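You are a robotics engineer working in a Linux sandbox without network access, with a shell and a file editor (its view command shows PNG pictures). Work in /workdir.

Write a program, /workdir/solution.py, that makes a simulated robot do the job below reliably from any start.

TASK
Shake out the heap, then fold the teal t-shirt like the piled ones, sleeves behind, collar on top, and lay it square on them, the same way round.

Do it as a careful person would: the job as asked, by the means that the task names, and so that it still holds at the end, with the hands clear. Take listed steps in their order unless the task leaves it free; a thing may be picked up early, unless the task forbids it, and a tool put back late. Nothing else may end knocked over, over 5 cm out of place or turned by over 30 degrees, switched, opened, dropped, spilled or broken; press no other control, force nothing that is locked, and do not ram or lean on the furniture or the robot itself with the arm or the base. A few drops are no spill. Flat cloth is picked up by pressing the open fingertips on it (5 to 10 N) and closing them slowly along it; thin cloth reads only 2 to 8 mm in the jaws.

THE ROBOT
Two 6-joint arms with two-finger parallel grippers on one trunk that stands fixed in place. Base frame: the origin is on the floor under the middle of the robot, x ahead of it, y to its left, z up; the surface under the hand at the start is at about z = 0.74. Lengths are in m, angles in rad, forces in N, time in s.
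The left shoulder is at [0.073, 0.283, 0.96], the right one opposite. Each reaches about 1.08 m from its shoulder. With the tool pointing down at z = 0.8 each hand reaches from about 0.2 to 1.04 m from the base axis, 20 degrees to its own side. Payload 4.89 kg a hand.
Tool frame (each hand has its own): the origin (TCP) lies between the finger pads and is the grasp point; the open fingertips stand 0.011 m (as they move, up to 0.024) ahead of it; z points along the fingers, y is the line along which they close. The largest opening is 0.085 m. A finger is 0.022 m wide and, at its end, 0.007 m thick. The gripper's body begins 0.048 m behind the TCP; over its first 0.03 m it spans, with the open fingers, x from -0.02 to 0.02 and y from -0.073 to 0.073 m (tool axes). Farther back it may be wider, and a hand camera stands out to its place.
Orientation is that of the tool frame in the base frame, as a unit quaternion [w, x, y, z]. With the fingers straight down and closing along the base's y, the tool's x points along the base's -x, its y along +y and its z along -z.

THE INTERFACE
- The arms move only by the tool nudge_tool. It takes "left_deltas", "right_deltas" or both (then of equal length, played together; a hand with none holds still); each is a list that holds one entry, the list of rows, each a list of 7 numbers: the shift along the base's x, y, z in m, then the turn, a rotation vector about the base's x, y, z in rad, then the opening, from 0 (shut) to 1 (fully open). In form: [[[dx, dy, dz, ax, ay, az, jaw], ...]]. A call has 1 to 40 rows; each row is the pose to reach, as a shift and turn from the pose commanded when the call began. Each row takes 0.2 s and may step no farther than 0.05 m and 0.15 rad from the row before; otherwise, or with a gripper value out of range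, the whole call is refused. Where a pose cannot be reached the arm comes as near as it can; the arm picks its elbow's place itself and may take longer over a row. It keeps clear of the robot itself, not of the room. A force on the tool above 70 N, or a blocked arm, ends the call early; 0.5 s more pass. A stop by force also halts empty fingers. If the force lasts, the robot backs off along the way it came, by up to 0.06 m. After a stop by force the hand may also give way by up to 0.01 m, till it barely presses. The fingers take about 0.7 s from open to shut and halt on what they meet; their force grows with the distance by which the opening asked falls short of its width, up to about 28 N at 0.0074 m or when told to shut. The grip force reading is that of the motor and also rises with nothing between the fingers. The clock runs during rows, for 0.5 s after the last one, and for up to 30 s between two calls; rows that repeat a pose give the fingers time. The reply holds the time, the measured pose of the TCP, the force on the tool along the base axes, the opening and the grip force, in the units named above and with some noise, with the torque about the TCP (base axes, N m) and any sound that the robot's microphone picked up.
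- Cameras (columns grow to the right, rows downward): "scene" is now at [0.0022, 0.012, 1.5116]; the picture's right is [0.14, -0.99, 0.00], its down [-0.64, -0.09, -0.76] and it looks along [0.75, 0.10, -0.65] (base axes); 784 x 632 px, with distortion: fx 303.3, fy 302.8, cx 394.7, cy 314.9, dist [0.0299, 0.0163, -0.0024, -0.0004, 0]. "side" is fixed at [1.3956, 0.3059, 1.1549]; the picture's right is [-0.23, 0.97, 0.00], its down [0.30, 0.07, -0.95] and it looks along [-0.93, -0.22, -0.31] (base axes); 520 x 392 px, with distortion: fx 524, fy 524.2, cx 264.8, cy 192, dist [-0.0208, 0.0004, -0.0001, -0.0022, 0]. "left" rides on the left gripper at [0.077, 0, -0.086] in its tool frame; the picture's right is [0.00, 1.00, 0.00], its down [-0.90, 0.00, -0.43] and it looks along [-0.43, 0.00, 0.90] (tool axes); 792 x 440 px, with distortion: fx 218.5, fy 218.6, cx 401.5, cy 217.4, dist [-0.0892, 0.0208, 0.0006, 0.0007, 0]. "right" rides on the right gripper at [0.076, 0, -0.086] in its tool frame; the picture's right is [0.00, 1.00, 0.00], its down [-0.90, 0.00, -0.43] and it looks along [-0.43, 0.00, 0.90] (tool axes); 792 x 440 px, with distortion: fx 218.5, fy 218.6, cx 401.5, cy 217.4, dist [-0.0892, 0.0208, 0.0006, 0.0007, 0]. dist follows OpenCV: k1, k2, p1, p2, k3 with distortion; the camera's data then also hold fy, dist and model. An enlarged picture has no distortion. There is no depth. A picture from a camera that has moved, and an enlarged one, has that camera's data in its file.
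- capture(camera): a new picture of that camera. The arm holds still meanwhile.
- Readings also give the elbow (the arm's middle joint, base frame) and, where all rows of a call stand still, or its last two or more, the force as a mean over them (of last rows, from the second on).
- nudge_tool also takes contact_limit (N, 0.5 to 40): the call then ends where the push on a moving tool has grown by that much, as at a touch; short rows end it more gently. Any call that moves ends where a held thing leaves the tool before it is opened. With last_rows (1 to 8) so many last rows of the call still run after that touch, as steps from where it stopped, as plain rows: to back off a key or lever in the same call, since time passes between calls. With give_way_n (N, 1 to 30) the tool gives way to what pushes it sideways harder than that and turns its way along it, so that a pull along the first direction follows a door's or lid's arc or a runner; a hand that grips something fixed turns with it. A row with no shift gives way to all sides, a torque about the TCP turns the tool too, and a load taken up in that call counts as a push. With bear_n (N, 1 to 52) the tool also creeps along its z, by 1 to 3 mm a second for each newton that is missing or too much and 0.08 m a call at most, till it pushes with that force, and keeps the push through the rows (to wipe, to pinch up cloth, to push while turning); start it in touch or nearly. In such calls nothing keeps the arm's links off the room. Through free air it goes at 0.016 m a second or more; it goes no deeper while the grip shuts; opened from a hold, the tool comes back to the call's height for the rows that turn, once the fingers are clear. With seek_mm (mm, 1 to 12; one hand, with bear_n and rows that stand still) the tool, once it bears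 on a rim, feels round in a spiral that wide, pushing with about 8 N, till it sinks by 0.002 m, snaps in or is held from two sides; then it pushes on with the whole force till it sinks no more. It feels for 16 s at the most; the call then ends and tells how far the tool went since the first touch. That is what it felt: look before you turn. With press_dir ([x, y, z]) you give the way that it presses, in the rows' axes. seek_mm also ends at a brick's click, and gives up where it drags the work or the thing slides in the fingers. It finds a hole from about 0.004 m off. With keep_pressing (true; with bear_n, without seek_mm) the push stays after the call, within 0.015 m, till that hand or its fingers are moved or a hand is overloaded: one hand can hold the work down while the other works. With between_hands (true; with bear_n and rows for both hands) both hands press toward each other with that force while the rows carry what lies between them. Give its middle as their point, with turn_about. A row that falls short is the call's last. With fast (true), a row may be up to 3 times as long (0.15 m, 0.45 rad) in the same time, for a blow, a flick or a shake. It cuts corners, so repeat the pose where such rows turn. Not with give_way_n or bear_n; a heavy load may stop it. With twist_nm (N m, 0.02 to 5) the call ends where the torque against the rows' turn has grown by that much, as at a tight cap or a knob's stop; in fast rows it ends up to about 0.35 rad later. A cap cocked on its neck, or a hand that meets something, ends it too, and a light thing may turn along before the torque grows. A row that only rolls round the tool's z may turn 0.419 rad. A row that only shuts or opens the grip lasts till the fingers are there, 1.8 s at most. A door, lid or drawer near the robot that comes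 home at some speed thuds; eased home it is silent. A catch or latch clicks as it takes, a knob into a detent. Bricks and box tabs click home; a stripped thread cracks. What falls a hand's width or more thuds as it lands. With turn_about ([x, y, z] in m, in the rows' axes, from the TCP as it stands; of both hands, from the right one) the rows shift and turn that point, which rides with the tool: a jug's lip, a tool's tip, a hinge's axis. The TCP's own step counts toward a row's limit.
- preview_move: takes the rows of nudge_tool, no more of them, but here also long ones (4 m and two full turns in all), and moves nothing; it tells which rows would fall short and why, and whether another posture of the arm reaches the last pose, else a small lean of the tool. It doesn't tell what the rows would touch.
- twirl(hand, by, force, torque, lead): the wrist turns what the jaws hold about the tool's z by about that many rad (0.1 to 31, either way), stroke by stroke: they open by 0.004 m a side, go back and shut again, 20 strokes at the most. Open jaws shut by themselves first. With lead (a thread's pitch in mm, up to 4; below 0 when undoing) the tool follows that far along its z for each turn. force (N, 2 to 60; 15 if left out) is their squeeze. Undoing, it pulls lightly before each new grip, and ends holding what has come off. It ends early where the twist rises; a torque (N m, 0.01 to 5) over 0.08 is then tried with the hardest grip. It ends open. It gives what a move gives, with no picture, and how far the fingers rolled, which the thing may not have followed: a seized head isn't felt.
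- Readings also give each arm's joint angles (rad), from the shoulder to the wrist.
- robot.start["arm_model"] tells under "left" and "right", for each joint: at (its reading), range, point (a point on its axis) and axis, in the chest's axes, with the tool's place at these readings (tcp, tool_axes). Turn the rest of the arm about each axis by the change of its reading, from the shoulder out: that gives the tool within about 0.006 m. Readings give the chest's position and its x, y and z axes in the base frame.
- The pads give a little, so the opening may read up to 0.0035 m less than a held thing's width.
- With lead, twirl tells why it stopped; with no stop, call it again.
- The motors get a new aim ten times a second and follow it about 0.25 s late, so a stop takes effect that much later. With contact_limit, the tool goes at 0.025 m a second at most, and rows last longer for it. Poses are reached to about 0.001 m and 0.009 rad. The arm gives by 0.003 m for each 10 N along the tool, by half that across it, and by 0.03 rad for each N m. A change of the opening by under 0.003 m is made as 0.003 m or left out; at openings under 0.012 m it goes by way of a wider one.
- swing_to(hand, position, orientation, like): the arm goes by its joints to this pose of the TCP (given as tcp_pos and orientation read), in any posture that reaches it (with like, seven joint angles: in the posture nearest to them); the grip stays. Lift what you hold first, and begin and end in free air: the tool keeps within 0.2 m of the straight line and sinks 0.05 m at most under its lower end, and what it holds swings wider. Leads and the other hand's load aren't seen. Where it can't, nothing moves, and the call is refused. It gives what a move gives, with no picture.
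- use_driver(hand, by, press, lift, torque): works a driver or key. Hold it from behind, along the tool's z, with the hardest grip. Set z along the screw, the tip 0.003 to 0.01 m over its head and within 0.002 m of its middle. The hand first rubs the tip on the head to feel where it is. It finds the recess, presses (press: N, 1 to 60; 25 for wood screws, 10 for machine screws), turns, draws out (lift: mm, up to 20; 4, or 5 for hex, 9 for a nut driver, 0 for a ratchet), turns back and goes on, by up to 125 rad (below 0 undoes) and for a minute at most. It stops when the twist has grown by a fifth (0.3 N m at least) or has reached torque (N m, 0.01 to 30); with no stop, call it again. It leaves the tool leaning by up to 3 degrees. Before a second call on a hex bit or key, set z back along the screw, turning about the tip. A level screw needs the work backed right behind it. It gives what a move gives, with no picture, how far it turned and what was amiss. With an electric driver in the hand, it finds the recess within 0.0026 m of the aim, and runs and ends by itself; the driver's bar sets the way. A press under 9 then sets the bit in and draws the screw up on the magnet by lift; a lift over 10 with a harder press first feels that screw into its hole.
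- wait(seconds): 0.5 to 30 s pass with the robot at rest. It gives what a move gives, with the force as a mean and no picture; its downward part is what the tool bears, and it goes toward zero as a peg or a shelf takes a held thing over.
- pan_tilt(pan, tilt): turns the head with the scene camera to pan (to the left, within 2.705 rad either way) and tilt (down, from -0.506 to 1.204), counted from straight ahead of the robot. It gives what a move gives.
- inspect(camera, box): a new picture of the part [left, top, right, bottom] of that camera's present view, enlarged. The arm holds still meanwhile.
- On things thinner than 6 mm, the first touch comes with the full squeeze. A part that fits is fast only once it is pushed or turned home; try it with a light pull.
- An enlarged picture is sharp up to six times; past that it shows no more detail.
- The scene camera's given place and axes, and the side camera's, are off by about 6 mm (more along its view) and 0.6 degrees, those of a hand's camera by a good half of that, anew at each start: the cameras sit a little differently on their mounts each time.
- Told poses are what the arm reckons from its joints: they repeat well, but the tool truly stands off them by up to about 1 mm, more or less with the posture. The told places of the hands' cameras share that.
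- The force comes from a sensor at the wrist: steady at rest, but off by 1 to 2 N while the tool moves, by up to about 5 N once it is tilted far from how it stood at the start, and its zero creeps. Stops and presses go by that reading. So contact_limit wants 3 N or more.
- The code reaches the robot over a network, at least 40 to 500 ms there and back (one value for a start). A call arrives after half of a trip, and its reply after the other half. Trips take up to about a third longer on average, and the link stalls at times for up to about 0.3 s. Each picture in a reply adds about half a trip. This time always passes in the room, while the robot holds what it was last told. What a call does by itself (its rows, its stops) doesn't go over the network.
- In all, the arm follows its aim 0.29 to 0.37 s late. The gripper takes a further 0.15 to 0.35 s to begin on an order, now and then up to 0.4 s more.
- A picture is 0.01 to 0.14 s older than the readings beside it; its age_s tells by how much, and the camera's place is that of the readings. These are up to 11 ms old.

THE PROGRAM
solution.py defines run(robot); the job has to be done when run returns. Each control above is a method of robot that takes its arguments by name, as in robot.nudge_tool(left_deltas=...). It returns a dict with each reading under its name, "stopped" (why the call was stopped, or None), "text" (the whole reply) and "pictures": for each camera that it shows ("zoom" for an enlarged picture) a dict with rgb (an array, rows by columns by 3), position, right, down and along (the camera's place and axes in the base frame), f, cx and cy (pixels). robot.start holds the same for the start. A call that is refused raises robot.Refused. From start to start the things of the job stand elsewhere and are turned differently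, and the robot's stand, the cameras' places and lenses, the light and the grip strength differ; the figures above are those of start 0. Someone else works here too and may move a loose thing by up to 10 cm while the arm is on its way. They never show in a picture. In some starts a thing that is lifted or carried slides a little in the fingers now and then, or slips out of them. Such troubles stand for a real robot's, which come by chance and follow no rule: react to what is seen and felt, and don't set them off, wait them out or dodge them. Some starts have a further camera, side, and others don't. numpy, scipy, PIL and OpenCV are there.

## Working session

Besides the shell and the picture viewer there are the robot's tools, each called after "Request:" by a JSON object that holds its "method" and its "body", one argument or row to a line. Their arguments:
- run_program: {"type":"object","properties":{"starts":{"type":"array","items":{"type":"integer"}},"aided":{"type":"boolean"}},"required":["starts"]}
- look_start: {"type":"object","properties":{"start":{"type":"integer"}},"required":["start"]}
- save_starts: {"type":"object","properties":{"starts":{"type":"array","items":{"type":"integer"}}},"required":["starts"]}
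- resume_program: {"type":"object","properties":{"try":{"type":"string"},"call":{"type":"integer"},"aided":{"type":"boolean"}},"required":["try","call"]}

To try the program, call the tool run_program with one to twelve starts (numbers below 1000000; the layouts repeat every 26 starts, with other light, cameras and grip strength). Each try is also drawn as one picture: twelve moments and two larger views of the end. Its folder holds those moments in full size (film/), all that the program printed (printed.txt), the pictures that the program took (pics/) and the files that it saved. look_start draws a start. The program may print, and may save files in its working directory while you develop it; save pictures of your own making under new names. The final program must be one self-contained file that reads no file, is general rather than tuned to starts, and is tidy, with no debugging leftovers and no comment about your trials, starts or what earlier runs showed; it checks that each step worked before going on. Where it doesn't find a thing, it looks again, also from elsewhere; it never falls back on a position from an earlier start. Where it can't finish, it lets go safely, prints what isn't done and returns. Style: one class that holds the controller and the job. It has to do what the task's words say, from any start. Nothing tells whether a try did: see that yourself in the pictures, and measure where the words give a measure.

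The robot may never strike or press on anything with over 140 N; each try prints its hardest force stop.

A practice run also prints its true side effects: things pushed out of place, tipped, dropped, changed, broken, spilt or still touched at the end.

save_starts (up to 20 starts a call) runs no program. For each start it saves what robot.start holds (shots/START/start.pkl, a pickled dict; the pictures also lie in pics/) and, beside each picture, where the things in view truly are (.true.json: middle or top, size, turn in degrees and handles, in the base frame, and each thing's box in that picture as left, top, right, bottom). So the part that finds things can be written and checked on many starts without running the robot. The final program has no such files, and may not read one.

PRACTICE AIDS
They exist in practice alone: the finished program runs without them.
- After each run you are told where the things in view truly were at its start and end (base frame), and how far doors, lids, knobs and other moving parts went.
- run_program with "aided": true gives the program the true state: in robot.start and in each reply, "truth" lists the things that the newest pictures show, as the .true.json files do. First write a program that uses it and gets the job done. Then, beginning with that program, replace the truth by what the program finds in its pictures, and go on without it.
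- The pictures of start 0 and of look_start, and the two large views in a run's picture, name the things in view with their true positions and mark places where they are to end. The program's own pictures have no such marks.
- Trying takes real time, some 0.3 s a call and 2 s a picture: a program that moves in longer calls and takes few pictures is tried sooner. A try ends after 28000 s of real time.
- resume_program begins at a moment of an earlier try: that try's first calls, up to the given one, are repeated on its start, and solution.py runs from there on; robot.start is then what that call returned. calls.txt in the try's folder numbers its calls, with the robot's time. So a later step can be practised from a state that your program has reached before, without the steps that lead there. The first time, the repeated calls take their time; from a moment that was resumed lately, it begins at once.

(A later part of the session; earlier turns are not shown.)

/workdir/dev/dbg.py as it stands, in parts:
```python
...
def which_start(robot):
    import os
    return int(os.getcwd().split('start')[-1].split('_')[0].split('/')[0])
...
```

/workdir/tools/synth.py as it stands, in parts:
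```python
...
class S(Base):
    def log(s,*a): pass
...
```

```bash
cd /workdir; sed -n 920,1367p dev/core.py
```

```text
        self.span = norm((left - right)[:2])
        self.twist = {"left": left[3] - line, "right": right[3] - line}
        return (left + right)[:2] / 2, line

    def stretch(self, held):
        """Widens the span by what creases may have hidden, so that the cloth hangs taut."""
        self.span += 0.005 + np.clip(norm(held["left"] - held["right"]) - self.span, 0, 0.02)

    def pair(self, middle, height, line, rise=0.0):
        """Poses that hold the cloth taut at a height, the line from the right hand to the left at an angle."""
        splay = SPLAY * (self.span < 0.25)
        half = np.sqrt(self.span ** 2 - rise ** 2) / 2
        return {h: self.aim(h, middle + SIDE[h] * half * heading(line), height + SIDE[h] * rise / 2,
                            self.twist[h] + line, -SIDE[h] * splay * heading(line), 0.0) for h in HANDS}

    def lift_both(self, poses, middle, height, line, speed=0.45, first=0.1):
        """Legs that lift the cloth and turn it on the way to a place."""
        start, turn = self.take_both(poses)
        legs = [(self.pair(start, first, turn), 0.25)]
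        count = 1 + int(abs(line - turn) / 0.3)
        for share in np.arange(1, count + 1) / count:
            legs.append((self.pair(start + share * (middle - start), first + share * (height - first), turn + share * (line - turn)), speed))
        return legs

    def farthest(self, poses_at, most, gap):
        """The greatest distance, up to the most, whose poses both hands can take with a gap between the arms."""
        for distance in np.arange(most, 0, -0.015):
            poses = poses_at(distance)
            if all(p[0] > 0.3 and self.spare(h, p) > 0.004 for h, p in poses.items()) and self.clearance(poses) > gap:
                return distance
        return 0

    def can_play(self, legs, poses, gap=0.012):
        """Whether both hands, from these poses on, reach all goals of the legs and keep clear of each other till they have let go."""
        return (all(self.spare(h, p) > -0.012 for leg in legs for h, p in leg[0].items())
                and self.gap_on([*legs, *self.release(legs[-1][0], 0.4)], poses) > gap)

    def shake(self, poses, times, depth=0.09):
        return [({h: self.raised(p, -depth) for h, p in poses.items()}, 0.7), (poses, 0.7)] * times

    # --------------------------------------------------------------- shaking out

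    def grab_heap(self, mask):
        """Takes a fold from the top of the heap; each new attempt reaches deeper."""
        xy = self.cells[np.unravel_index(self.distance_from(~mask).argmax(), GRID)]
        hand = min(HANDS, key=lambda h: max(norm(xy - self.arms[h]["base"][:2]), 0.95))
        pose = self.aim(hand, xy, 0.06 - 0.015 * self.grabs, jaw=1.0)
        self.grabs += 1
        self.move(*self.transit({hand: self.raised(pose, 0.13), OTHER[hand]: self.aside(OTHER[hand], pose)}), ({hand: pose}, 0.3),
                  ({hand: self.raised(pose, -0.006, 0)}, 0.1, 3), ({hand: self.raised(pose, 0, 0)}, 0.1, 3))
        self.check_grip([hand])
        return hand

    def restart(self, mask, corners):
        """Unfolds the shirt anew from a tip that stands out of its rim far from the last crease, by choice a sleeve."""
        self.restarts += 1
        rim = self.rim(mask)[::4]
        shares = np.array([self.cloth_share(mask, p, 0.05) for p in rim])
        tips = shares == ndimage.minimum_filter1d(shares, 13, mode="wrap")
        places = [(10 * max(share - 0.27, 0) - 10 * self.off_crease(p), p) for p, share in zip(rim[tips], shares[tips])]
        places += [(-5 * likeness, p) for (kind, _), (p, likeness) in corners.items() if kind == "sleeve"]
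        self.unfold_from(mask, places + [(5 + 10 * norm(p - self.spot), p) for p in rim[::4]])

    def unfold_from(self, mask, places, level=0.0, length=0.55):
        """Unfolds the shirt from the cheapest of some places on its rim (cost, place) that a hand can reach."""
        options = [(cost + norm(place - self.arms[hand]["base"][:2]) + self.chance.random(), hand, place)
                   for cost, place in places for hand in HANDS]
        for _, hand, place in sorted(options, key=lambda option: option[0]):
            if self.rim_pose(hand, mask, place, level) is not None:
                self.pinch_rim(hand, mask, place, level)
                return self.unfold(hand, length)
        raise RuntimeError("the shirt is out of reach")

    def draw_out(self, hand, length):
        """Shakes the shirt from one hand, draws it out along the table and pinches its far end; gives the hands that hold it.

        The first hand keeps its hold only if the two grips are far enough apart to be opposite corners.
        The length is what hangs from the grip: over 0.5 m from a corner, less from anywhere else.
        """
        other, sign = OTHER[hand], SIDE[hand]
        place, turn, _ = self.sites([(-0.04, 0), (0.04, 0), (0.11, -sign * length), (-0.11, -sign * length)],
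                                    {hand: [(0, 0, 1.0), (0, -sign * (length + 0.04), 0.99)],
                                     other: [(0, -sign * t, 0.93) for t in (length, 0.4, 0.25)]},
                                    over=[(0, -sign * (length + 0.04))])[0]
        back = -sign * across(heading(turn))
        pose = self.pose(hand)
        lifted = self.aim(hand, pose[:2], max(pose[2] - self.table_z, 0.12 + 0.25 * (self.sample(self.off_pile, pose) < 0)), pose[3])
        top = self.aim(hand, place + back * (length + 0.04), length + 0.05)
        self.move(({hand: lifted, other: self.aside(other, pose, top)}, 0.5), ({hand: top}, 0.5),
                  *self.shake({hand: top}, 2), ({}, 0.5),
                  ({hand: self.aim(hand, place + back * 0.13, 0.11)}, 0.45), ({hand: self.aim(hand, place, 0.04)}, 0.3))
        self.check_grip([hand])
        self.look(place + back * (length - 0.1), [other], apart=0.0)
        shirt = self.find_shirt()
        if not shirt:
            raise RuntimeError("the shirt is not in sight")
        points = self.cells[shirt[0]]
        end = points[np.argmax(norm(points - place))]
        taker = hand if self.rim_pose(other, shirt[0], end) is None else other
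        opposite = taker == other and length > 0.5 and norm(end - place) > 0.47
        if not opposite:
            self.move(*self.release({hand: self.pose(hand)}, 0.9))
        self.pinch_rim(taker, shirt[0], end)
        return HANDS if opposite else [taker]

    def open_diagonal(self):
        """Shakes the shirt by two opposite corners and lays it down, its free sleeve toward the robot."""
        poses = {h: self.pose(h) for h in HANDS}
        half = norm(poses["left"][:2] - poses["right"][:2]) / 2
        place, turn, _ = self.sites([(0, half), (-0.35, 0.17), (-0.35, -0.17), (0, -half)],
                                    {h: [(0, SIDE[h] * half, 1.0), (-0.3, SIDE[h] * half, 1.03), (-0.3, -SIDE[h] * 0.13, 0.98)]
                                     for h in HANDS})[0]
        ahead, line = heading(turn), turn + np.pi / 2
        legs = self.lift_both(poses, place - 0.36 * ahead, 0.42, line)
        self.span += 0.012
        top = self.pair(place - 0.36 * ahead, 0.45, line)
        self.put_down([*legs, (top, 0.3), *self.shake(top, 3), ({}, 0.5), (self.pair(place - 0.1 * ahead, 0.1, line), 0.4),
                       (self.pair(place, 0.035, line), 0.25)], place - 0.14 * ahead)

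    def unfold(self, hand, length=0.55):
        """Passes the shirt from hand to hand by its far end until they hold opposite corners, and lays it open."""
        self.stage, self.spreads, self.crease = "open", 0, None
        for _ in range(4):
            hands = self.draw_out(hand, length)
            if len(hands) == 2:
                return self.open_diagonal()
            hand, length = hands[0], 0.55
        self.move(*self.release({hand: self.pose(hand)}, 0.7))

    def spread(self, *plan):
        self.stage, self.spreads = "open", self.spreads + 1
        self.carry(*plan)

    def spread_grips(self, mask, fit, corners):
        """The grips at the roots of the sleeves and at the hem's corners, each with the doubt that it lies flat there."""
        grips = {}
        for side in (1, -1):
            shoulder = next(filter(None, (self.edge_grip(mask, fit, side * x, True) for x in SLEEVE_ROOTS)), None)
            if shoulder:
                point = np.array([side * abs(shoulder[2][0]), shoulder[2][1]])
                grips["shoulder", side] = shoulder, 1 - self.likeness(self.rim(mask), fit, point, shoulder[0], 0.08)
            if ("hem", side) in corners:
                corner, likeness = corners["hem", side]
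                grips["hem", side] = (*self.corner_grip(mask, corner), HEM_GRIP * [side if fit["front"] else -side, 1]), 1 - likeness
        return {key: (grip, doubt + 0.6 * (self.off_crease(grip[0]) < 0.05)) for key, (grip, doubt) in grips.items()}

    def plan_spread(self, mask, fit, corners):
        """Pinches on both shoulders, on both corners of the hem or on one of each, where the cloth lies flattest.

        Where there is no room to lay the shirt print up from these grips, it is laid print down for the next ones.
        """
        grips = self.spread_grips(mask, fit, corners)
        options = [(grips[a][1] + grips[b][1] + 0.7 * (face < 0), face, (grips[a][0], grips[b][0]))
                   for a, b in combinations(grips, 2) if a[0] == b[0] or a[1] == b[1] for face in (1, -1)]
        for doubt, face, pair in sorted(options, key=lambda option: option[0]):
            plan = doubt < 1.9 and self.plan_open([(xy, closing, point * [face, 1]) for xy, closing, point in pair], CORNER_JAW, 1.0)
            if plan:
                return plan
        return None

    def plan_open(self, grips, jaw, slack=0.0, level=0.0):
        """The best way to shake the shirt by two grips and lay it out."""
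        return self.cheapest([(cost - 30 * min(margin, 0.03), poses, legs, spot)
                              for cost, poses, held in self.plan_hold(grips, jaw, slack, level)
                              for margin, legs, spot in islice(self.spreadings(poses, held), 1)])

    def open_sites(self, held, lead):
        """The sites where the held shirt can lie open, be folded or taken up anew, and the hands can start so far off."""
        way, half = self.hang_of(held)[0], norm(held["left"] - held["right"]) / 2
        cloth = self.as_held(held, OUTLINE.clip([-0.21, -1], [0.21, 1]))
        cloth[:, 0] = way * np.maximum(way * cloth[:, 0], -0.04)
        reaches = {h: [(0, SIDE[h] * half, 1.0), (way * lead, SIDE[h] * half, 1.05)] for h in HANDS}
        folds = [FOLD_GRIPS * [side, 1] for side in (1, -1)]
        orders = [order for fold in folds for order in (fold, fold[::-1]) if self.strip_sites(*self.hang_of(dict(zip(HANDS, order))))]
        ends = self.as_held(held, [point * [side, 1] for point in (HALF_OUTLINE[4], HEM_GRIP) for side in (1, -1)])
        ends = ends[np.argsort(way * ends[:, 0])[2:]]
        holds = [(0.94, self.as_held(held, orders)), (1.02, np.array([ends, ends[::-1]]))]
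        return self.sites(cloth, reaches, holds, widest=90) if orders else []

    def spreadings(self, poses, held):
        """The ways to shake the shirt from both hands and lay it out print up; it is swung out if the hands cannot start far enough."""
        way = self.hang_of(held)[0]
        depth = (way * self.as_held(held, OUTLINE)[:, 0]).max()
        for lead, least in ((depth - 0.04, -0.005), (0.26, -0.03)):
            for place, turn, margin in self.open_sites(held, lead):
                if margin < least:
                    continue
                ahead, line = way * heading(turn), turn + np.pi / 2
                self.take_both(poses)

                def at(distance, height):
                    return self.pair(place + distance * ahead, height, line)

                far = self.farthest(lambda d: at(d, depth + 0.07), depth + 0.04, 0.03)
                if far < lead - 0.02 or not self.can_fold(held, place, turn):
                    continue
                swing = far < depth - 0.06
                start = far - FLING * swing
                legs = self.lift_both(poses, place + start * ahead, depth + 0.05, line, first=0.04 + 3 * (poses["left"][2] - self.table_z))
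                self.stretch(held)
                top = at(start, depth + 0.1)
                legs += [(top, 0.3), *self.shake(top, 2), ({}, 0.5, 4)]
                if swing:
                    legs += [(at(far, depth + 0.07), 0.74), (at(0.3 * far, 0.17), 0.74)]
                else:
                    legs += [(at(far, depth + 0.05), 0.4), (at(0.1, 0.11), 0.4)]
                legs.append((self.pair(place, 0.035, line), 0.3))
                if self.can_play(legs, poses):
                    yield margin - 0.1 * (depth - far), legs, place + 0.2 * ahead

    # ------------------------------------------------------------------- folding

    def can_fold(self, held, place, turn):
        """Whether a side could be folded if the held shirt were laid at a site."""
        for side in (1, -1):
            grips = [(place + self.as_held(held, p) @ axes_at(turn), turn + angle_of(self.as_held(held, p) - self.as_held(held, p + [1, 0])), p)
                     for p in FOLD_GRIPS * [side, 1]]
            if any(any(self.side_foldings(*hold[1:])) for hold in self.plan_hold(grips, FOLD_JAW, gap=0.035)):
                return True
        return False

    def plan_side_fold(self, mask, fit):
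        """Pinches on the fold line of one side, at the shoulder and at the hem."""
        options = []
        corners = self.free_corners(mask, fit, 0.045)
        aside = 0.6 * np.clip(fit["print_aside"], -0.025, 0.025)
        for side in (1, -1):
            grips = [self.edge_grip(mask, fit, side * x + aside, top) for x, top in zip(FOLD_GRIPS[:, 0], (True, False))]
            if all(grips) and ("hem", side) in corners:
                grips = [(xy, closing, point * [side, 1]) for (xy, closing, _), point in zip(grips, FOLD_GRIPS)]
                options += [(cost - 4 * corners["hem", side][1] - 30 * min(margin, 0.03), poses, legs, spot)
                            for cost, poses, held in self.plan_hold(grips, FOLD_JAW)
                            for margin, legs, spot in islice(self.side_foldings(poses, held), 1)]
        return self.cheapest(options)

    def plan_undo(self, mask, strip):
        """Pinches near both ends of one side of the strip, to let the other side fall open."""
        steps = np.arange(0.03, 0.2, 0.002)
        for side in sorted((1, -1), key=strip["ragged"].get):
            grips = []
            for along in (strip["collar"] - 0.055, strip["hem"] + 0.03):
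                line = strip["mark"] + np.c_[np.full(len(steps), along), side * steps] @ strip["axes"]
                k = max(np.argmin(self.sample(mask, line)) - 9, 0)
                grips.append((line[k], angle_of(strip["axes"][1]), (-side * max(steps[k], 0.07), along + PRINT[1])))
            plan = self.plan_open(grips, 0.45, 0.6, 0.003)
            if plan:
                return plan
        return None

    def strip_sites(self, way, collar_hand):
        """The sites for the held side's fold from which both hands can take the strip on to the pile."""
        key = way, collar_hand

        def works(place, turn, margin):
            middle = place + way * (HALF_STRIP - 0.02) * heading(turn)
            return margin > -0.01 and self.plan_lay(middle, turn + SIDE[collar_hand] * np.pi / 2, HALF_SPANS[:1], 0.018)

        if key not in self.known_sites:
            near, far = -way * 0.025, way * (2 * HALF_STRIP + 0.015)
            reaches = {h: [(0, SIDE[h] * 0.2, 0.98), (far, SIDE[h] * 0.2, 1.03),
                           (way * (HALF_STRIP - 0.02) + (-0.085 if h == collar_hand else 0.085), 0, 0.96)] for h in HANDS}
            sites = self.sites([(near, 0.24), (far, 0.24), (far, -0.24), (near, -0.24)], reaches, favoured=-SIDE[collar_hand] * 0.5)
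            self.known_sites[key] = list(islice((site for site in sites if works(*site)), 6))
        return self.known_sites[key]

    def side_foldings(self, poses, held):
        """The ways to lift the shirt by one side's fold line and lay it down over its other side."""
        way, collar_hand = self.hang_of(held)
        grip = abs(held["left"][0] + held["right"][0]) / 2
        width = grip + HALF_STRIP - ROLL
        far, height = width + OVERRUN, grip + SLEEVE[0] + 0.04
        start, taper = far - (height - width), SIDE[collar_hand] * (STRIP_WIDTHS[0] - STRIP_WIDTHS[1])
        for end, turn, margin in self.strip_sites(way, collar_hand):
            ahead, line = way * heading(turn), turn + np.pi / 2
            place, slanted = end + PULL * ahead, line - way * SIDE[collar_hand] * SLANT / 0.4
            legs = self.lift_both(poses, place + start * ahead, height, slanted)
            self.stretch(held)
            top = self.pair(place + start * ahead, height, slanted)
            arc = [(self.pair(place + a * far * ahead, z * width + 0.02 * (1 - z), line, z * taper), 0.18)
                   for a, z in ((0.52, 0.76), (0.24, 0.47), (0.08, 0.21))]
            legs += [(top, 0.3), *self.shake(top, 1, 0.04), ({}, 0.5, 7), (self.pair(place + far * ahead, width, slanted, taper), 0.18),
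                     ({}, 0.1), *arc, (self.pair(place, 0.034, line), 0.12), (self.pair(end, 0.032, line), 0.08)]
            if self.can_play(legs, poses):
                yield margin, legs, place + grip * ahead

    def fold_sides(self, *plan):
        self.stage, self.spreads = "strip", 0
        self.carry(*plan)

    def is_neat(self, strip):
        """Whether both side folds are straight and where they belong; later strips are judged more mildly."""
        allowed = min(0.013 + 0.001 * self.strips, 0.02)
        return ((np.abs(strip["widths"] - STRIP_WIDTHS) < allowed + np.array([0.002, 0.007])).all()
                and abs(strip["offset"]) < allowed and max(strip["ragged"].values()) < allowed + 0.002
                and abs(strip["collar"] + PRINT[1]) < 0.025 and strip["collar"] - strip["hem"] > 0.42)

    def line_on_pile(self, held):
        return np.pi / 2 + wrap(self.pile["turn"] - (held["right"][0] < held["left"][0]) * np.pi)

    def plan_half_fold(self, strip):
        """Pinches across the middle of the strip."""
        along = strip["collar"] - TOP_HALF
        centre = (strip["edges"][1] + strip["edges"][-1]) / 2
        return self.plan_lay(strip["mark"] + (along, np.polyval(centre, along)) @ strip["axes"],
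                             angle_of(strip["axes"][0] + strip["axes"][1] * centre[0]))

    def plan_lay(self, middle, facing, spans=HALF_SPANS, gap=0.003, level=0.004):
        """Lifts the shirt by a line across it, so that it hangs in half, and lays it on the pile collar first."""
        options = []
        for span in spans:
            grips = [(middle + s * span * across(heading(facing)), facing, (-s * span, MIDDLE[1])) for s in (1, -1)]
            for cost, poses, held in self.plan_hold(grips, FOLD_JAW, level=level, line=self.line_on_pile, gap=gap):
                legs = self.lay_legs(poses, self.line_on_pile(held))
                if self.gap_on(legs, poses) > gap:
                    options.append((cost, poses, legs, self.pile["middle"]))
            if options:
                break
        return self.cheapest(options)

    def lay_legs(self, poses, line):
        """Legs that lay the halved shirt on the pile; it is swung ahead if the hands cannot get over the pile's far edge."""
        collar, top = heading(self.pile["turn"]), self.pile["top"] - self.table_z
        fold = self.pile["middle"] - collar * (TOP_HALF / 2 - 0.023)

        def at(ahead, height):
            return self.pair(fold + ahead * collar, top + height, line)

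        self.take_both(poses)
        far = self.farthest(lambda d: at(d, TOP_HALF), TOP_HALF + 0.01, 0.0)
        swing = far < TOP_HALF - 0.03
        start = far - FLING * swing
        legs = self.lift_both(poses, fold + start * collar, top + TOP_HALF + 0.06, line, 0.3, top + TOP_HALF + 0.07)
        self.span += 0.008
        legs.append((at(start, TOP_HALF + 0.06), 0.2, 6))
        if swing:
            legs += [(at(far, TOP_HALF + 0.05), 0.74), (at(far, TOP_HALF - 0.06), 0.74), (at(0.6 * far, 0.11), 0.5)]
        else:
            legs.append((at(far, TOP_HALF), 0.15))
        return [*legs, (at(0.04, 0.06), 0.18), (at(0, 0.034), 0.12)]

    def is_square(self, lie):
        """Whether the folded shirt matches the pile; later ones are judged more mildly."""
        allowed = min(0.02 + 0.0015 * self.packets, 0.025)
        return max(np.abs(lie["shift"]).max(), lie["jut"].max(), lie["jut"].sum(0).max() - 0.004,
                   lie["sticking_out"] + 0.005, np.abs(lie["aside"]).max() - 0.002) < allowed

    def stack(self, strip, plan):
        """Folds the strip in half onto the pile and checks how it lies; takes it off again if it does not lie well."""
        self.stage = "spoilt"
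        self.carry(*plan)
        lie = self.on_pile(strip)
        if lie and self.is_square(lie):
            return True
        self.packets += 1
        plan = lie and self.plan_take_off(lie)
        if plan:
            self.carry(*plan)
        else:
            self.pull_off_pile()
        return False

    def plan_take_off(self, lie):
        """Pinches both shoulders of the folded shirt, to lay it back on the table as a strip."""
        axes = axes_at(self.pile["turn"])
        for back in (0.04, 0.06, 0.08):
            grips = [(self.pile["middle"] + (lie["neck"] + (-back, side * 0.066)) @ axes, self.pile["turn"], (-side * 0.066, -back))
                     for side in (1, -1)]
            plan = self.plan_open(grips, 0.4, 0.3, self.pile["top"] - self.table_z + 0.01)
            if plan:
                return plan
        return None

    def pull_off_pile(self):
        """Takes the shirt off the pile by any place on its rim."""
        places = [(0.0, place) for place in self.outline_of(self.pile, -0.01)]
        self.unfold_from(self.off_pile < 0, places, self.pile["top"] - self.table_z + 0.012, 0.42)

    # ------------------------------------------------------------------- the job

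    def step(self):
        """Looks at the shirt and does what it needs next; tells whether the job is done."""
        shirt = self.locate()
        if not shirt:
            self.pull_off_pile()
            return False
        mask, motif = shirt
        if self.stage == "heap" and self.grabs < 3:
            self.unfold(self.grab_heap(mask), 0.4)
            return False
        strip = self.stage in ("strip", "spoilt") and self.as_strip(mask, motif)
        if strip:
            if self.stage == "strip" and self.is_neat(strip):
                self.measure_pile(self.pile["middle"], self.pile["top"])
                plan = self.plan_half_fold(strip)
                if plan:
                    return self.stack(strip, plan)
            self.strips += self.stage == "strip"
            plan = self.plan_undo(mask, strip)
            if plan:
                self.spread(*plan)
                return False
        fit = self.fit(mask, motif)
        whole_print = fit["print_aside"] is not None
        known = not strip and fit["outside"] < 0.12 and (fit["explained"] > 0.48 and fit["open"] > 0.54 or whole_print and fit["open"] > 0.6)
        corners = self.free_corners(mask, fit, 0.08) if known else {}
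        fold = known and whole_print and self.is_flat(fit) and self.plan_side_fold(mask, fit)
        spread = known and not fold and self.spreads < 6 and self.plan_spread(mask, fit, corners)
        if fold:
            self.fold_sides(*fold)
        elif spread:
            self.spread(*spread)
        else:
            self.restart(mask, corners)
        return False

    def is_flat(self, fit):
        return fit["body"] > (0.92 if self.spreads < 3 else 0.88)

    def recover(self, trouble):
        """Goes on with a hand that still carries the shirt and had no part in the trouble; else lets go."""
        self.crease = None
        for hand in HANDS:
            if self.holds(hand) and self.pose(hand)[2] > self.table_z + 0.15 and f"{hand} hand" not in str(trouble):
                with suppress(*self.troubles):
                    self.move(({OTHER[hand]: self.raised(self.pose(OTHER[hand]), 0.004, 0.7)}, 0.1, 4))
                    return self.unfold(hand)
                break
        self.let_go()

    def run(self):
        setbacks, trouble = 0, "the time is up"
        while self.state["clock"] < TIME_ALLOWED and setbacks < 8:
            try:
                if self.pile is None:
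                    self.survey()
                if self.step():
                    print("The t-shirt is shaken out, folded and lies on the pile.")
                    return
                setbacks = 0
            except self.troubles as error:
                setbacks, trouble = setbacks + 1, error
                self.recover(error)
        self.let_go()
        print(f"Not done: the t-shirt does not lie folded on the pile ({trouble if setbacks else 'the time is up'}).")


def run(robot):
    ShirtFolder(robot).run()
```

```bash
cd /workdir; cat dev/dbg.py; cat solution.py; cat tools/story.py; cat tools/synth.py
```

```text
import time, json, pickle, sys, traceback
import core
from core import *
class Dbg(ShirtFolder):
    """Development logging."""
    def log(self,*a):
        with open('log.txt','a') as f: print(*a,file=f)
    def call(self,name,**k):
        t=time.time(); cpu=time.process_time()-getattr(self,'cpu',0)
        try: r=super().call(name,**k)
        except self.robot.Refused as e:
            self.log('  REFUSED',name,e); raise
        self.cpu=time.process_time()
        self.ncall=getattr(self,'ncall',0)+1
        if r.get('truth'): self.truth=r['truth']
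        if 'left_tcp_pos' in r:
            n=len((k.get('left_deltas') or k.get('right_deltas') or [[]])[0])
            opt={a:b for a,b in k.items() if 'deltas' not in a and a!='fast' and name!='swing_to'}
            self.log(f"  [{self.ncall}] {name[:5]} n={n} {opt or ''} cpu {cpu:.1f} real {time.time()-t:.0f} t={r['clock']}",' | '.join(f"{h[0]} {np.round(r[h+'_tcp_pos'],3).tolist()} w{r[h+'_grip_width']} F{np.round(r[h+'_contact_force']).astype(int).tolist()}" for h in HANDS))
            for l in r['text'].split('\n'):
                if l and not any(l.startswith(x) for x in('left_','right_','clock','chest','head','left joints','right joints')): self.log('      !',l[:250])
        return r
    def shirt_truth(self):
        for t in getattr(self,'truth',None) or self.robot.start.get('truth',[]):
            if t['name']=='teal t-shirt': return t
    def note(self,name=None,mask=None,pts=(),motif=None,lines=(),text=None,cameras=(),z=None):
        np.set_printoptions(precision=3,suppress=True,linewidth=300,legacy='1.25')
        if text is not None:
            if isinstance(text,dict): text={k:(np.round(np.asarray(v,float),3).tolist() if not isinstance(v,dict) else {a:np.round(b,3).tolist() for a,b in v.items()}) for k,v in text.items()}
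            self.log(name or '',str(text).replace('\n','').replace('array',''))
        if name is None: return
        self.nshow=getattr(self,'nshow',0)+1
        for c in cameras:
            if c in self.robot.start['pictures'] or c=='scene':
                cv2.imwrite(f'c{self.nshow:02d}_{name}_{c}.png',self.call('capture',camera=c)['pictures'][c]['rgb'][:,:,::-1])
        t=self.shirt_truth()
        if t: self.log('   truth',name,'open',t['lies_open'],t['own_corners'],t['neck'],'top',t['top_z'],'corners',t['corners'])
        pickle.dump(dict(name=name,pictures=self.pictures,truth=getattr(self,'truth',None),state={k:v for k,v in self.state.items() if k!='pictures'},jaw=self.jaw,pile=self.pile,
             mask=None if mask is None else np.packbits(mask),motif=None if motif is None else np.packbits(motif),pts=pts,lines=lines,z=z or (self.pile['z'] if name=='pile' else 0.744)),open(f'd{self.nshow:02d}_{name}.pkl','wb'))
        if name=='pile': np.savez_compressed('table.npz',table=self.table.astype(np.float16),clutter=self.clutter)
    last=''
    def measure_pile(self,*a):
        super().measure_pile(*a); self.note('pile',lines=[self.outline_of(self.pile)],text=self.pile)
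        self.log('   truth pile',[(t['centre'],t['yaw']) for t in getattr(self,'truth',None) or [] if t['name'].startswith('folded')])
    def find_shirt(self):
        r=super().find_shirt()
        if r and sys._getframe(1).f_code.co_name=='draw_out': self.note('line',r[0],[],r[1])
        return r
    def grab_heap(self,mask):
        self.note('heap',mask); return super().grab_heap(mask)
    def fit(self,mask,motif):
        f=super().fit(mask,motif); c=self.free_corners(mask,f,0.08)
        self.note('fit'+self.last,mask,[p[0] for p in c.values()],motif,lines=[f['origin']+OUTLINE@f['axes']],text=dict(f,clean={k[0][0]+str(k[1]):v[1] for k,v in c.items()})); self.last=''
        return f
    def as_strip(self,mask,motif):
        s=super().as_strip(mask,motif)
        if s:
            n=getattr(self,'held_side',1); e=lambda side:side*np.polyval(s['edges'][side],[s['collar']-0.04,0,s['hem']+0.02])
            self.note('strip'+self.last,mask,[],motif,text=dict(s,near=e(n),far=e(-n))); self.last=''
        return s
    def on_pile(self,strip):
        r=super().on_pile(strip)
        self.note('end',cameras=('side',),z=self.pile['top']+0.012,lines=[self.outline_of(self.pile)],text=r or 'none')
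        self.log('   truth pile',[(t['centre'],t['yaw']) for t in getattr(self,'truth',None) or [] if t['name'].startswith('folded')])
        return r
    def plan_hold(self,*a,**k):
        r=super().plan_hold(*a,**k)
        if not hasattr(self,'helds'): self.helds={}
        for c,p,h in r: self.helds[id(p)]=(p,h)
        return r
    def kind_of(self,held):
        a,b=held.values()
        k='hem' if max(a[1],b[1])<-0.3 else 'sh%d'%round(50*abs(a[0]-b[0])) if min(a[1],b[1])>-0.3 else 'sp' if self.stage=='open' else 'undo'
        return k+('' if self.as_held(held,MIDDLE)[0]>0 else 'A')
    def carry(self,poses,legs,spot):
        held=self.helds[id(poses)][1]; e=legs[-1][0]; a=lambda p:round(np.degrees(wrap(angle_of(p['left']-p['right'])-np.pi/2)))
        self.log('CARRY',self.last,'from',a(poses),'to',a(e),'end',np.round((e['left']+e['right'])[:2]/2,2),'swing',any(l[1]==0.74 for l in legs),held)
        return super().carry(poses,legs,spot)
    def spread(self,poses,*a):
        held=self.helds[id(poses)][1]; self.last='-'+self.kind_of(held); self.log('SPREAD',self.last); return super().spread(poses,*a)
    def plan_take_off(self,lie):
        r=super().plan_take_off(lie); self.last='-off'; self.log('TAKEOFF',bool(r)); return r
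    def spread_grips(self,*a):
        g=super().spread_grips(*a); self.log('GRIPS',{k[0][0]+str(k[1]):(round(v[1],2),round(float(v[0][2][0]),2)) for k,v in g.items()}); return g
    def fold_sides(self,poses,*a):
        held=self.helds[id(poses)][1]; self.held_side=-int(np.sign(held['left'][0])); self.last='-side'+('' if self.as_held(held,MIDDLE)[0]>0 else 'A'); self.log('SIDEFOLD',self.last); return super().fold_sides(poses,*a)
    def open_diagonal(self):
        self.last='-dg'; self.log('DIAG',round(norm(self.pose('left')[:2]-self.pose('right')[:2]),3)); return super().open_diagonal()
    def stack(self,strip,plan):
        self.last='-stack'; self.log('STACK span',round(norm(plan[0]['left'][:2]-plan[0]['right'][:2]),3),'gap',round(self.gap_on(plan[1],plan[0]),3)); return super().stack(strip,plan)
    def recover(self,e):
        self.note(text=('trouble',e))
        if not isinstance(e,RuntimeError): self.log(traceback.format_exc())
        return super().recover(e)
    def unfold(self,hand,length=0.55):
        self.log('UNFOLD',hand,length); return super().unfold(hand,length)
    def pinch(self,poses):
        super().pinch(poses)
        if not all(self.holds(h) for h in poses): self.log('MISSED',poses)
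def which_start(robot):
    import os
    return int(os.getcwd().split('start')[-1].split('_')[0].split('/')[0])
class Proxy:
    def __init__(s,robot,start): s.r=robot; s.start=start
    def __getattr__(s,n): return getattr(s.r,n)
def resumed(cls,robot,folder,dump):
    """A controller in the state of an earlier try's dump."""
    import glob
    n=int(folder.split('start')[-1].split('_')[0]); base=pickle.load(open(f'/workdir/shots/{n%26}/start.pkl','rb'))
    b=cls(Proxy(robot,base)); d=pickle.load(open(glob.glob(f'/workdir/runs/{folder}/d{dump:02d}_*.pkl')[0],'rb'))
    t=np.load(f'/workdir/runs/{folder}/table.npz'); b.table=t['table'].astype(float); b.clutter=t['clutter']
    b.set_pile(dict(dict(mark=d['pile']['middle']),**d['pile'])); b.pictures=d['pictures']; b.jaw=d['jaw']; b.truth=d['truth']; b.stage='open'
    b.state=robot.start if 'left_tcp_pos' in robot.start else d['state']
    if d['mask'] is not None: b.find_shirt()
    return b
def run_number():
    import os
    return int(os.path.basename(os.getcwd()).split('_')[0])
import sys
sys.path.insert(0, '/workdir/dev')
from dbg import *
class Exp(Dbg):
    nvar = 0
    forced = False
    def hem_grip(self, mask, fit, corner, side):
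        D = (0.035, 0.06)[self.nvar % 2]
        rim = self.rim(mask)
        ring = rim[np.abs(norm(rim - corner) - D) < CELL]
        place = ring[np.argmax(ring @ fit["axes"][1])]
        along = unit(place - corner)
        inward = across(along) * np.sign(across(along) @ (self.spot - corner))
        return place + 0.013 * inward, angle_of(along), (HEM + [-0.013, D]) * [side, 1]
    def spread(self, *plan):
        self.log('VAR', (0.035, 0.06)[self.nvar % 2]); self.nvar += 1
        return super().spread(*plan)
    def is_square(self, lie):
        ok = super().is_square(lie); self.log('SQUARE', ok)
        if not self.forced:
            self.forced = True
            return False
        return ok
    def stack(self, strip, plan):
        done = super().stack(strip, plan); self.log('RESULT', done)
        if done and not os.environ.get('EXP'):
            axes = axes_at(self.pile['turn'])
            xy = self.pile['middle'] + (-0.085, 0) @ axes
            hand = min(HANDS, key=lambda h: norm(xy - self.arms[h]['base'][:2]))
            pose = self.pinch_pose(hand, xy, self.pile['turn'] + np.pi / 2, 1.0, 0.0, self.pile['top'] - self.table_z + 0.02)[1]
            if pose is not None:
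                self.move(*self.transit({hand: self.raised(pose, 0.08), OTHER[hand]: self.aside(OTHER[hand], pose)}), ({hand: pose}, 0.2))
                self.move(({hand: self.pose(hand)}, 0.1, 8), bear_n=10.0)
                self.move(({hand: self.raised(pose, 0.1)}, 0.2))
                self.log('PRESSED'); self.on_pile(strip)
            if self.state['clock'] < 215:
                self.take_off_pile(); return False
        return done
import os
def run(robot):
    try:
        d = Exp(robot); d.nvar = which_start(robot)
        core.TIME_ALLOWED = 310
        d.run()
    except Exception:
        open('log.txt', 'a').write(traceback.format_exc()); print(traceback.format_exc()[-600:])
import sys,glob,re,os
# story.py RUN : one line per try
for d in sorted(glob.glob(f'/workdir/runs/{sys.argv[1]}_start*'),key=lambda d:int(d.split('start')[1].split('_')[0])):
    out=[]; t=0
    for l in open(d+'/log.txt'):
        m=re.search(r' t=([\d.]+)',l)
        if m: t=float(m[1])
        if l.startswith('DIAG'): out.append(f'[{t:.0f}]D{l.split()[1][1:]}')
        elif l.startswith('line'): out.append('-')
        elif l.startswith('fit'): out.append('(%s%s)'%(re.search(r"'open': ([\d.]+)",l)[1][1:4],'' if "'front': 1" in l else 'b'))
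        elif l.startswith('SPREAD'): out.append(l.split()[1][1:].upper())
        elif l.startswith('SIDEFOLD'): out.append(l.split()[1][1:].upper())
        elif l.startswith('strip'): out.append('<%s o%d>'%([round(1000*x) for x in eval(re.search(r"'widths': (\[.*?\])",l)[1])],1000*float(re.search(r"'offset': ([-\d.]+)",l)[1])))
        elif l.startswith('STACK'): out.append(f'[{t:.0f}]STACK')
        elif l.startswith('UNFOLD'): out.append({'0.4':'H','0.55':'C','0.45':'E','0.42':'P'}[l.split()[2]])
        elif l.startswith('MISSED'): out.append('miss')
        elif l.startswith('SQUARE'): out.append('sq'+l.split()[1][0])
        elif l.startswith('RESULT'): out.append('=='+l.split()[1])
        elif 'trouble' in l: out.append('!!'+re.sub(r".*Error\('|stopped in |; the commanded.*|'\)\)|the held thing ",'',l.strip())+'!!')
        elif l.startswith('Traceback'): out.append('CRASH')
    n=int(d.split('start')[1].split('_')[0]); print(n,f'L{n%26}',' '.join(out),f't{t:.0f}\n')
"""Runs the stages on ideal cloth shapes; reports reach and clearance along all paths."""
from offline import *
from mock import Mock
import traceback, core
sys.path.insert(0,'/workdir')
Base=ShirtFolder
if os.environ.get('EXP'):
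    import solution; Base=solution.Exp
def rigid(src,dst):
    a=angle_of(dst[1]-dst[0])-angle_of(src[1]-src[0]); R=axes_at(a)
    return lambda p:(np.asarray(p)-src.mean(0))@R+dst.mean(0)
VASE=np.array([(-0.018,-0.095),(0.018,-0.095),(0.04,-0.16),(0.04,-0.215),(-0.04,-0.215),(-0.04,-0.16)])
w=HALF_STRIP; STRIP=[(w-.003,-0.017),(0.05,0.01),(-0.05,0.01),(-w+.003,-0.017),(-w-.003,-0.45),(w+.003,-0.45)]
class S(Base):
    def log(s,*a): pass
    def note(s,*a,**k): pass
    def call(s,*a,**k): return ShirtFolder.call(s,*a,**k)
    def photo(s,c): return None
    def track_pile(s): pass
    def restart(s,*a): s.out.append('RESTART'); s.FLIP=-s.FLIP; return super().restart(*a)
    def pull_off_pile(s): s.out.append('PULL'); s.st='heap'; return super().pull_off_pile()
    def measure_pile(s,*a): s.look(s.pile['middle'],apart=0.13,height=0.3)
    def on_pile(s,strip): s.look(s.pile['middle'],apart=0.13,height=0.33); s.nlay=getattr(s,'nlay',0)+1; return dict(shift=np.zeros(2),jut=np.zeros((2,2)),sticking_out=0.1*(s.nlay<=int(os.environ.get('BAD',0))),aside=np.zeros(2),fold=-0.11,neck=np.array([0.125,0]))
    def recover(s,e): s.out.append('TROUBLE '+str(sys.exc_info()[1])); raise KeyError
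    def is_flat(s,fit): return super().is_flat(fit) and (s.spreads>=int(os.environ.get('NS',0)))
    def route(s,legs,start=None):
        if sys._getframe(1).f_code.co_name!='move': return super().route(legs,start)
        paths=super().route(legs); n=max(map(len,paths.values()))
        sp=min(s.spare(h,p) for h,ps in paths.items() for p in ps); cl=min(s.clearance({h:paths[h][k] for h in paths}) for k in range(n))
        f=sys._getframe(2); f=f.f_back if f.f_code.co_name in('put_down',) else f
        if sp<-0.012 or cl<0.01: s.out.append(f'<<{f.f_code.co_name} reach {sp:.3f} clear {cl:.3f} L{sys._getframe(2).f_lineno}>>')
        return paths
    def find_shirt(s):
        mo=np.zeros(GRID,bool)
        if s.st=='heap': m=norm(s.cells-s.heap)<0.09
        elif s.st=='line': m=s.fill(s.line); s.drawn.append(([s.line],(120,120,120)))
        else: m=np.any([s.fill(p) for p in s.polys],0); mo=s.fill(s.vase) if s.vase is not None else mo; s.drawn.append((s.polys,s.col))
        m=m&(s.table>0)&(s.off_pile>0.015); s.spot=s.cells[m].mean(0); return m,mo
    def look(s,spot,hands=HANDS,*a,**k):
        if len(hands)==1:
            p=s.pose(OTHER[hands[0]])[:2]; d=unit(spot-p); l=0.3 if s.st=='heap' else 0.53; s.st='line'
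            s.line=np.array([p+across(d)*0.02,p+d*(l-0.1)+across(d)*0.06,p+d*l,p+d*(l-0.1)-across(d)*0.06,p-across(d)*0.02])
        super().look(spot,hands,*a,**k)
    def put_down(s,legs,*a):
        s.end=np.array([legs[-1][0][h][:2] for h in HANDS if h in legs[-1][0]]); super().put_down(legs,*a)
    def open_diagonal(s):
        r=super().open_diagonal(); s.st='flat'; s.out.append('diag'); s.col=(255,0,255)
        if os.environ.get('TEE'):
            for m in(1,-1):
                T=rigid(np.array([(m*0.25,-0.115),(-m*0.25,-0.115)]),s.end); n=across(unit(s.end[0]-s.end[1]))
                if (T(MIDDLE)-s.end[0])@n>0: break
            s.polys=[T(np.c_[OUTLINE[:,0],np.minimum(OUTLINE[:,1],-0.1)])]; s.vase=None if s.BACK else T(VASE); return
        for m in(1,-1):
            O=OUTLINE*[m,1]; src=np.array([HEM*[-m,1]+[m*0.018,0.018],SLEEVE*[m,1]-[m*0.02,0.01]]); H=s.end[::s.FLIP]; T=rigid(src,H); P=T(O)
            n=across(unit(s.end[0]-s.end[1]))
            if (T(SLEEVE*[-m,1])-H[0])@n>0: break
        side=(P-H[0])@n; s.polys=[P-np.minimum(side,0)[:,None]*n,P-2*np.minimum(side,0)[:,None]*n]
        s.vase=None if s.BACK else T(VASE); return r
    def put(s,held,poly):
        T=rigid(np.array([held[h] for h in HANDS]),s.end); s.polys=[T(poly)]; s.vase=T(VASE)
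        f=getattr(s,'lastfit',None); s.lastfit=None
        if f is not None and ((s.start[0]-f['origin'])@f['axes'][0])*(1 if f['front'] else -1)*held['left'][0]<0: s.vase=None; s.out.append('down:')
    def fit(s,*a):
        s.lastfit=super().fit(*a); return s.lastfit
    def plan_hold(s,*a,**k):
        r=super().plan_hold(*a,**k)
        for c,p,h in r: s.helds[id(p)]=(p,h)
        return r
    def carry(s,poses,legs,spot):
        held=s.helds[id(poses)][1]; s.start=[poses[h][:2] for h in HANDS]; super().carry(poses,legs,spot); a,b=held.values(); e=legs[-1][0]; an=lambda p:round(np.degrees(wrap(angle_of(p['left']-p['right'])-np.pi/2)))
        if s.stage=='strip': k='FOLD'; s.put(held,STRIP); s.col=(255,255,0)
        elif s.stage=='spoilt':
            if a[1]<-0.15: s.out.append('lay%.3f/%.3f'%(norm(poses['left'][:2]-poses['right'][:2]),s.gap_on(legs,poses))+'~'*any(l[1]==0.74 for l in legs)); return
            k='off'; s.put(held,STRIP); s.col=(255,128,0)
        elif max(a[1],b[1])<-0.3: k='hem'; s.put(held,OUTLINE); s.col=(0,200,0)
        elif min(a[1],b[1])>-0.3: k='sh'; s.put(held,OUTLINE.clip([-.195,-1],[.195,1])); s.col=(0,0,255)
        else:
            n=np.sign(a[0]); lim=0.195 if abs(a[0])>0.13 else 0.1; k='sp' if lim>0.15 else 'undo'; s.put(held,np.c_[n*np.minimum(n*OUTLINE[:,0],lim),OUTLINE[:,1]]); s.col=(255,0,0) if k=='undo' else (0,255,255)
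        s.out.append(k+'A'*int(s.as_held(held,MIDDLE)[0]<0)+f'({an(poses)},{an(e)})'+'~'*any(l[1]==0.74 for l in legs))
S.BACK=bool(os.environ.get('BACK')); S.FLIP=-1 if os.environ.get('FLIP') else 1
if __name__=='__main__':
  ims=[]; core.TIME_ALLOWED=300
  for n in map(int,sys.argv[1:] or range(26)):
    b=folder(n,S); b.st='heap'; b.robot=Mock(n); b.troubles=(RuntimeError,Mock.Refused); b.heap=b.spot=L[n]['heap']; b.out=[]; b.drawn=[]; b.helds={}; t0=time.time()
    try: b.run()
    except KeyError: pass
    except Exception: traceback.print_exc()
    print(n,round(b.state['clock']),f'cpu{time.time()-t0:.0f}',' '.join(b.out)[:700],flush=True)
    im=np.full((*GRID,3),40,np.uint8); im[b.table>0]=(190,160,120); im[b.off_pile<0]=(40,130,120)
    for polys,col in b.drawn: cv2.polylines(im,[np.round(b.to_cell(p)[:,::-1]).astype(np.int32) for p in polys],True,col,3)
    im=cv2.resize(np.ascontiguousarray(im[440::-1,800:100:-1]),None,fx=0.45,fy=0.45,interpolation=cv2.INTER_AREA); cv2.putText(im,str(n),(3,15),0,.6,(255,255,255),2); ims.append(im)
  sheet([ims],os.environ.get('OUT','a'))
```

```bash
cd /workdir; cat > solution.py <<'EOF'
import sys, os
sys.path.insert(0, '/workdir/dev')
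from dbg import *
class Exp(Dbg):
    forced = False
    nvar = 0
    def spread_grips(self, *a):
        core.SLEEVE_ROOTS = ((0.18, 0.15, 0.21), (0.15, 0.18, 0.21))[self.nvar % 2]
        return super().spread_grips(*a)
    def is_square(self, lie):
        ok = super().is_square(lie); self.log('SQUARE', ok)
        if not self.forced and self.state['clock'] < 230:
            self.forced = True
            return False
        return ok
    def stack(self, strip, plan):
        done = super().stack(strip, plan); self.log('RESULT', done)
        return done
def run(robot):
    try:
        d = Exp(robot); d.nvar = which_start(robot) // 26
        core.TIME_ALLOWED = 300
        d.run()
    except Exception:
        open('log.txt', 'a').write(traceback.format_exc()); print(traceback.format_exc()[-600:])
EOF
cd tools; cat mock.py | head -80; cat all4.sh; (time EXP=1 timeout 500 python3 synth.py 0 9) 2>&1 | tail
```

```text
import sys,pickle,json,os,importlib.util,numpy as np,cv2
from scipy.spatial.transform import Rotation as Rot
sys.path.insert(0,'/workdir/tools')
from cam import project
class Mock:
    class Refused(Exception): pass
    def __init__(s,n):
        s.start=pickle.load(open(f'/workdir/shots/{n}/start.pkl','rb'))
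        s.start['truth']=json.load(open(f'/workdir/shots/{n}/pics/000_scene.true.json'))['things']
        s.st={k:v for k,v in s.start.items() if k not in('pictures','arm_model')}; s.st['text']=''
    def R(s,h): w,x,y,z=s.st[h+'_orientation']; return Rot.from_quat([x,y,z,w])
    def nudge_tool(s,fast=False,**k):
        s.st=dict(s.st); n=set()
        if fast and ('bear_n' in k or 'give_way_n' in k): raise s.Refused('fast+bear')
        for h in('left','right'):
            if h+'_deltas' not in k: continue
            rows=np.array(k[h+'_deltas'][0]); n.add(len(rows)); assert 1<=len(rows)<=40
            d=np.diff(np.vstack([np.zeros(7),rows]),axis=0); f=3 if fast else 1
            if np.linalg.norm(d[:,:3],axis=1).max()>0.05*f or np.linalg.norm(d[:,3:6],axis=1).max()>0.15*f: raise s.Refused(f'step {d}')
            s.st[h+'_tcp_pos']=(np.array(s.st[h+'_tcp_pos'])+rows[-1,:3]).tolist()
            x,y,z,w=(Rot.from_rotvec(rows[-1,3:6])*s.R(h)).as_quat(); s.st[h+'_orientation']=[w,x,y,z]
            s.st[h+'_grip_width']=max(0.004,0.085*rows[-1,6])
        assert len(n)==1
        s.st['clock']=round(s.st['clock']+0.2*n.pop()+0.8,1); return s.st
    def wait(s,seconds): return s.st
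    def swing_to(s,**k): return s.st
    def pan_tilt(s,pan,tilt): return s.st
    def capture(s,camera):
        sc=s.start['pictures']['scene']; p=dict(s.start['pictures'][camera]); s.st['clock']+=0.3
        if camera in('left','right'):
            R=s.R(camera); p['position']=np.array(s.st[camera+'_tcp_pos'])+R.apply([0.077,0,-0.086]); p['right']=R.apply([0,1,0]); p['down']=R.apply([-0.903,0,-0.43]); p['along']=R.apply([-0.43,0,0.903]); p['dist']=np.zeros(5)
            v,u=np.mgrid[:440,:792]; ray=p['along']+((u-p['cx'])/p['f'])[...,None]*p['right']+((v-p['cy'])/p['f'])[...,None]*p['down']
            P=p['position']+ray*((0.74-p['position'][2])/np.minimum(ray[...,2],-1e-3))[...,None]
            uv=project(sc,P).astype(np.float32); p['rgb']=cv2.remap(sc['rgb'],uv[...,0],uv[...,1],cv2.INTER_LINEAR)
        return dict(pictures={camera:p},text='',stopped=None,truth=s.start['truth'])
if __name__=='__main__':
    os.makedirs('/tmp/mock',exist_ok=True); os.chdir('/tmp/mock')
    sp=importlib.util.spec_from_file_location('solution','/workdir/solution.py'); m=importlib.util.module_from_spec(sp); sp.loader.exec_module(m)
    for n in sys.argv[1:]: m.run(Mock(int(n)))
S="${@:-1 5 6 11 17 23}"
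(OUT=a python3 synth.py $S; FLIP=1 OUT=b python3 synth.py $S) | grep -v "^The t-shirt" > /tmp/s1.txt 2>&1 &
(BACK=1 OUT=c python3 synth.py $S; BACK=1 FLIP=1 OUT=d python3 synth.py $S) | grep -v "^The t-shirt" > /tmp/s2.txt 2>&1; wait; cat /tmp/s1.txt /tmp/s2.txt
python3 -c "
import cv2,numpy as np; cv2.imwrite('../view/a.png',np.vstack([cv2.imread(f'../view/{n}.png') for n in 'abcd']))"
The t-shirt is shaken out, folded and lies on the pile.
0 175 cpu5 diag sh(38,-60) FOLD(30,-10) lay0.121/0.018 offA(5,-60) undo(30,0) spA(3,-20) FOLD(-24,10) lay0.122/0.031
The t-shirt is shaken out, folded and lies on the pile.
9 184 cpu9 diag sh(38,-20) FOLD(70,-20) lay0.122/0.018~ PULL diag sh(38,-20) FOLD(70,-20) lay0.122/0.018~
(198, 630, 3)

real	0m15.971s
user	0m14.477s
sys	0m0.274s
```

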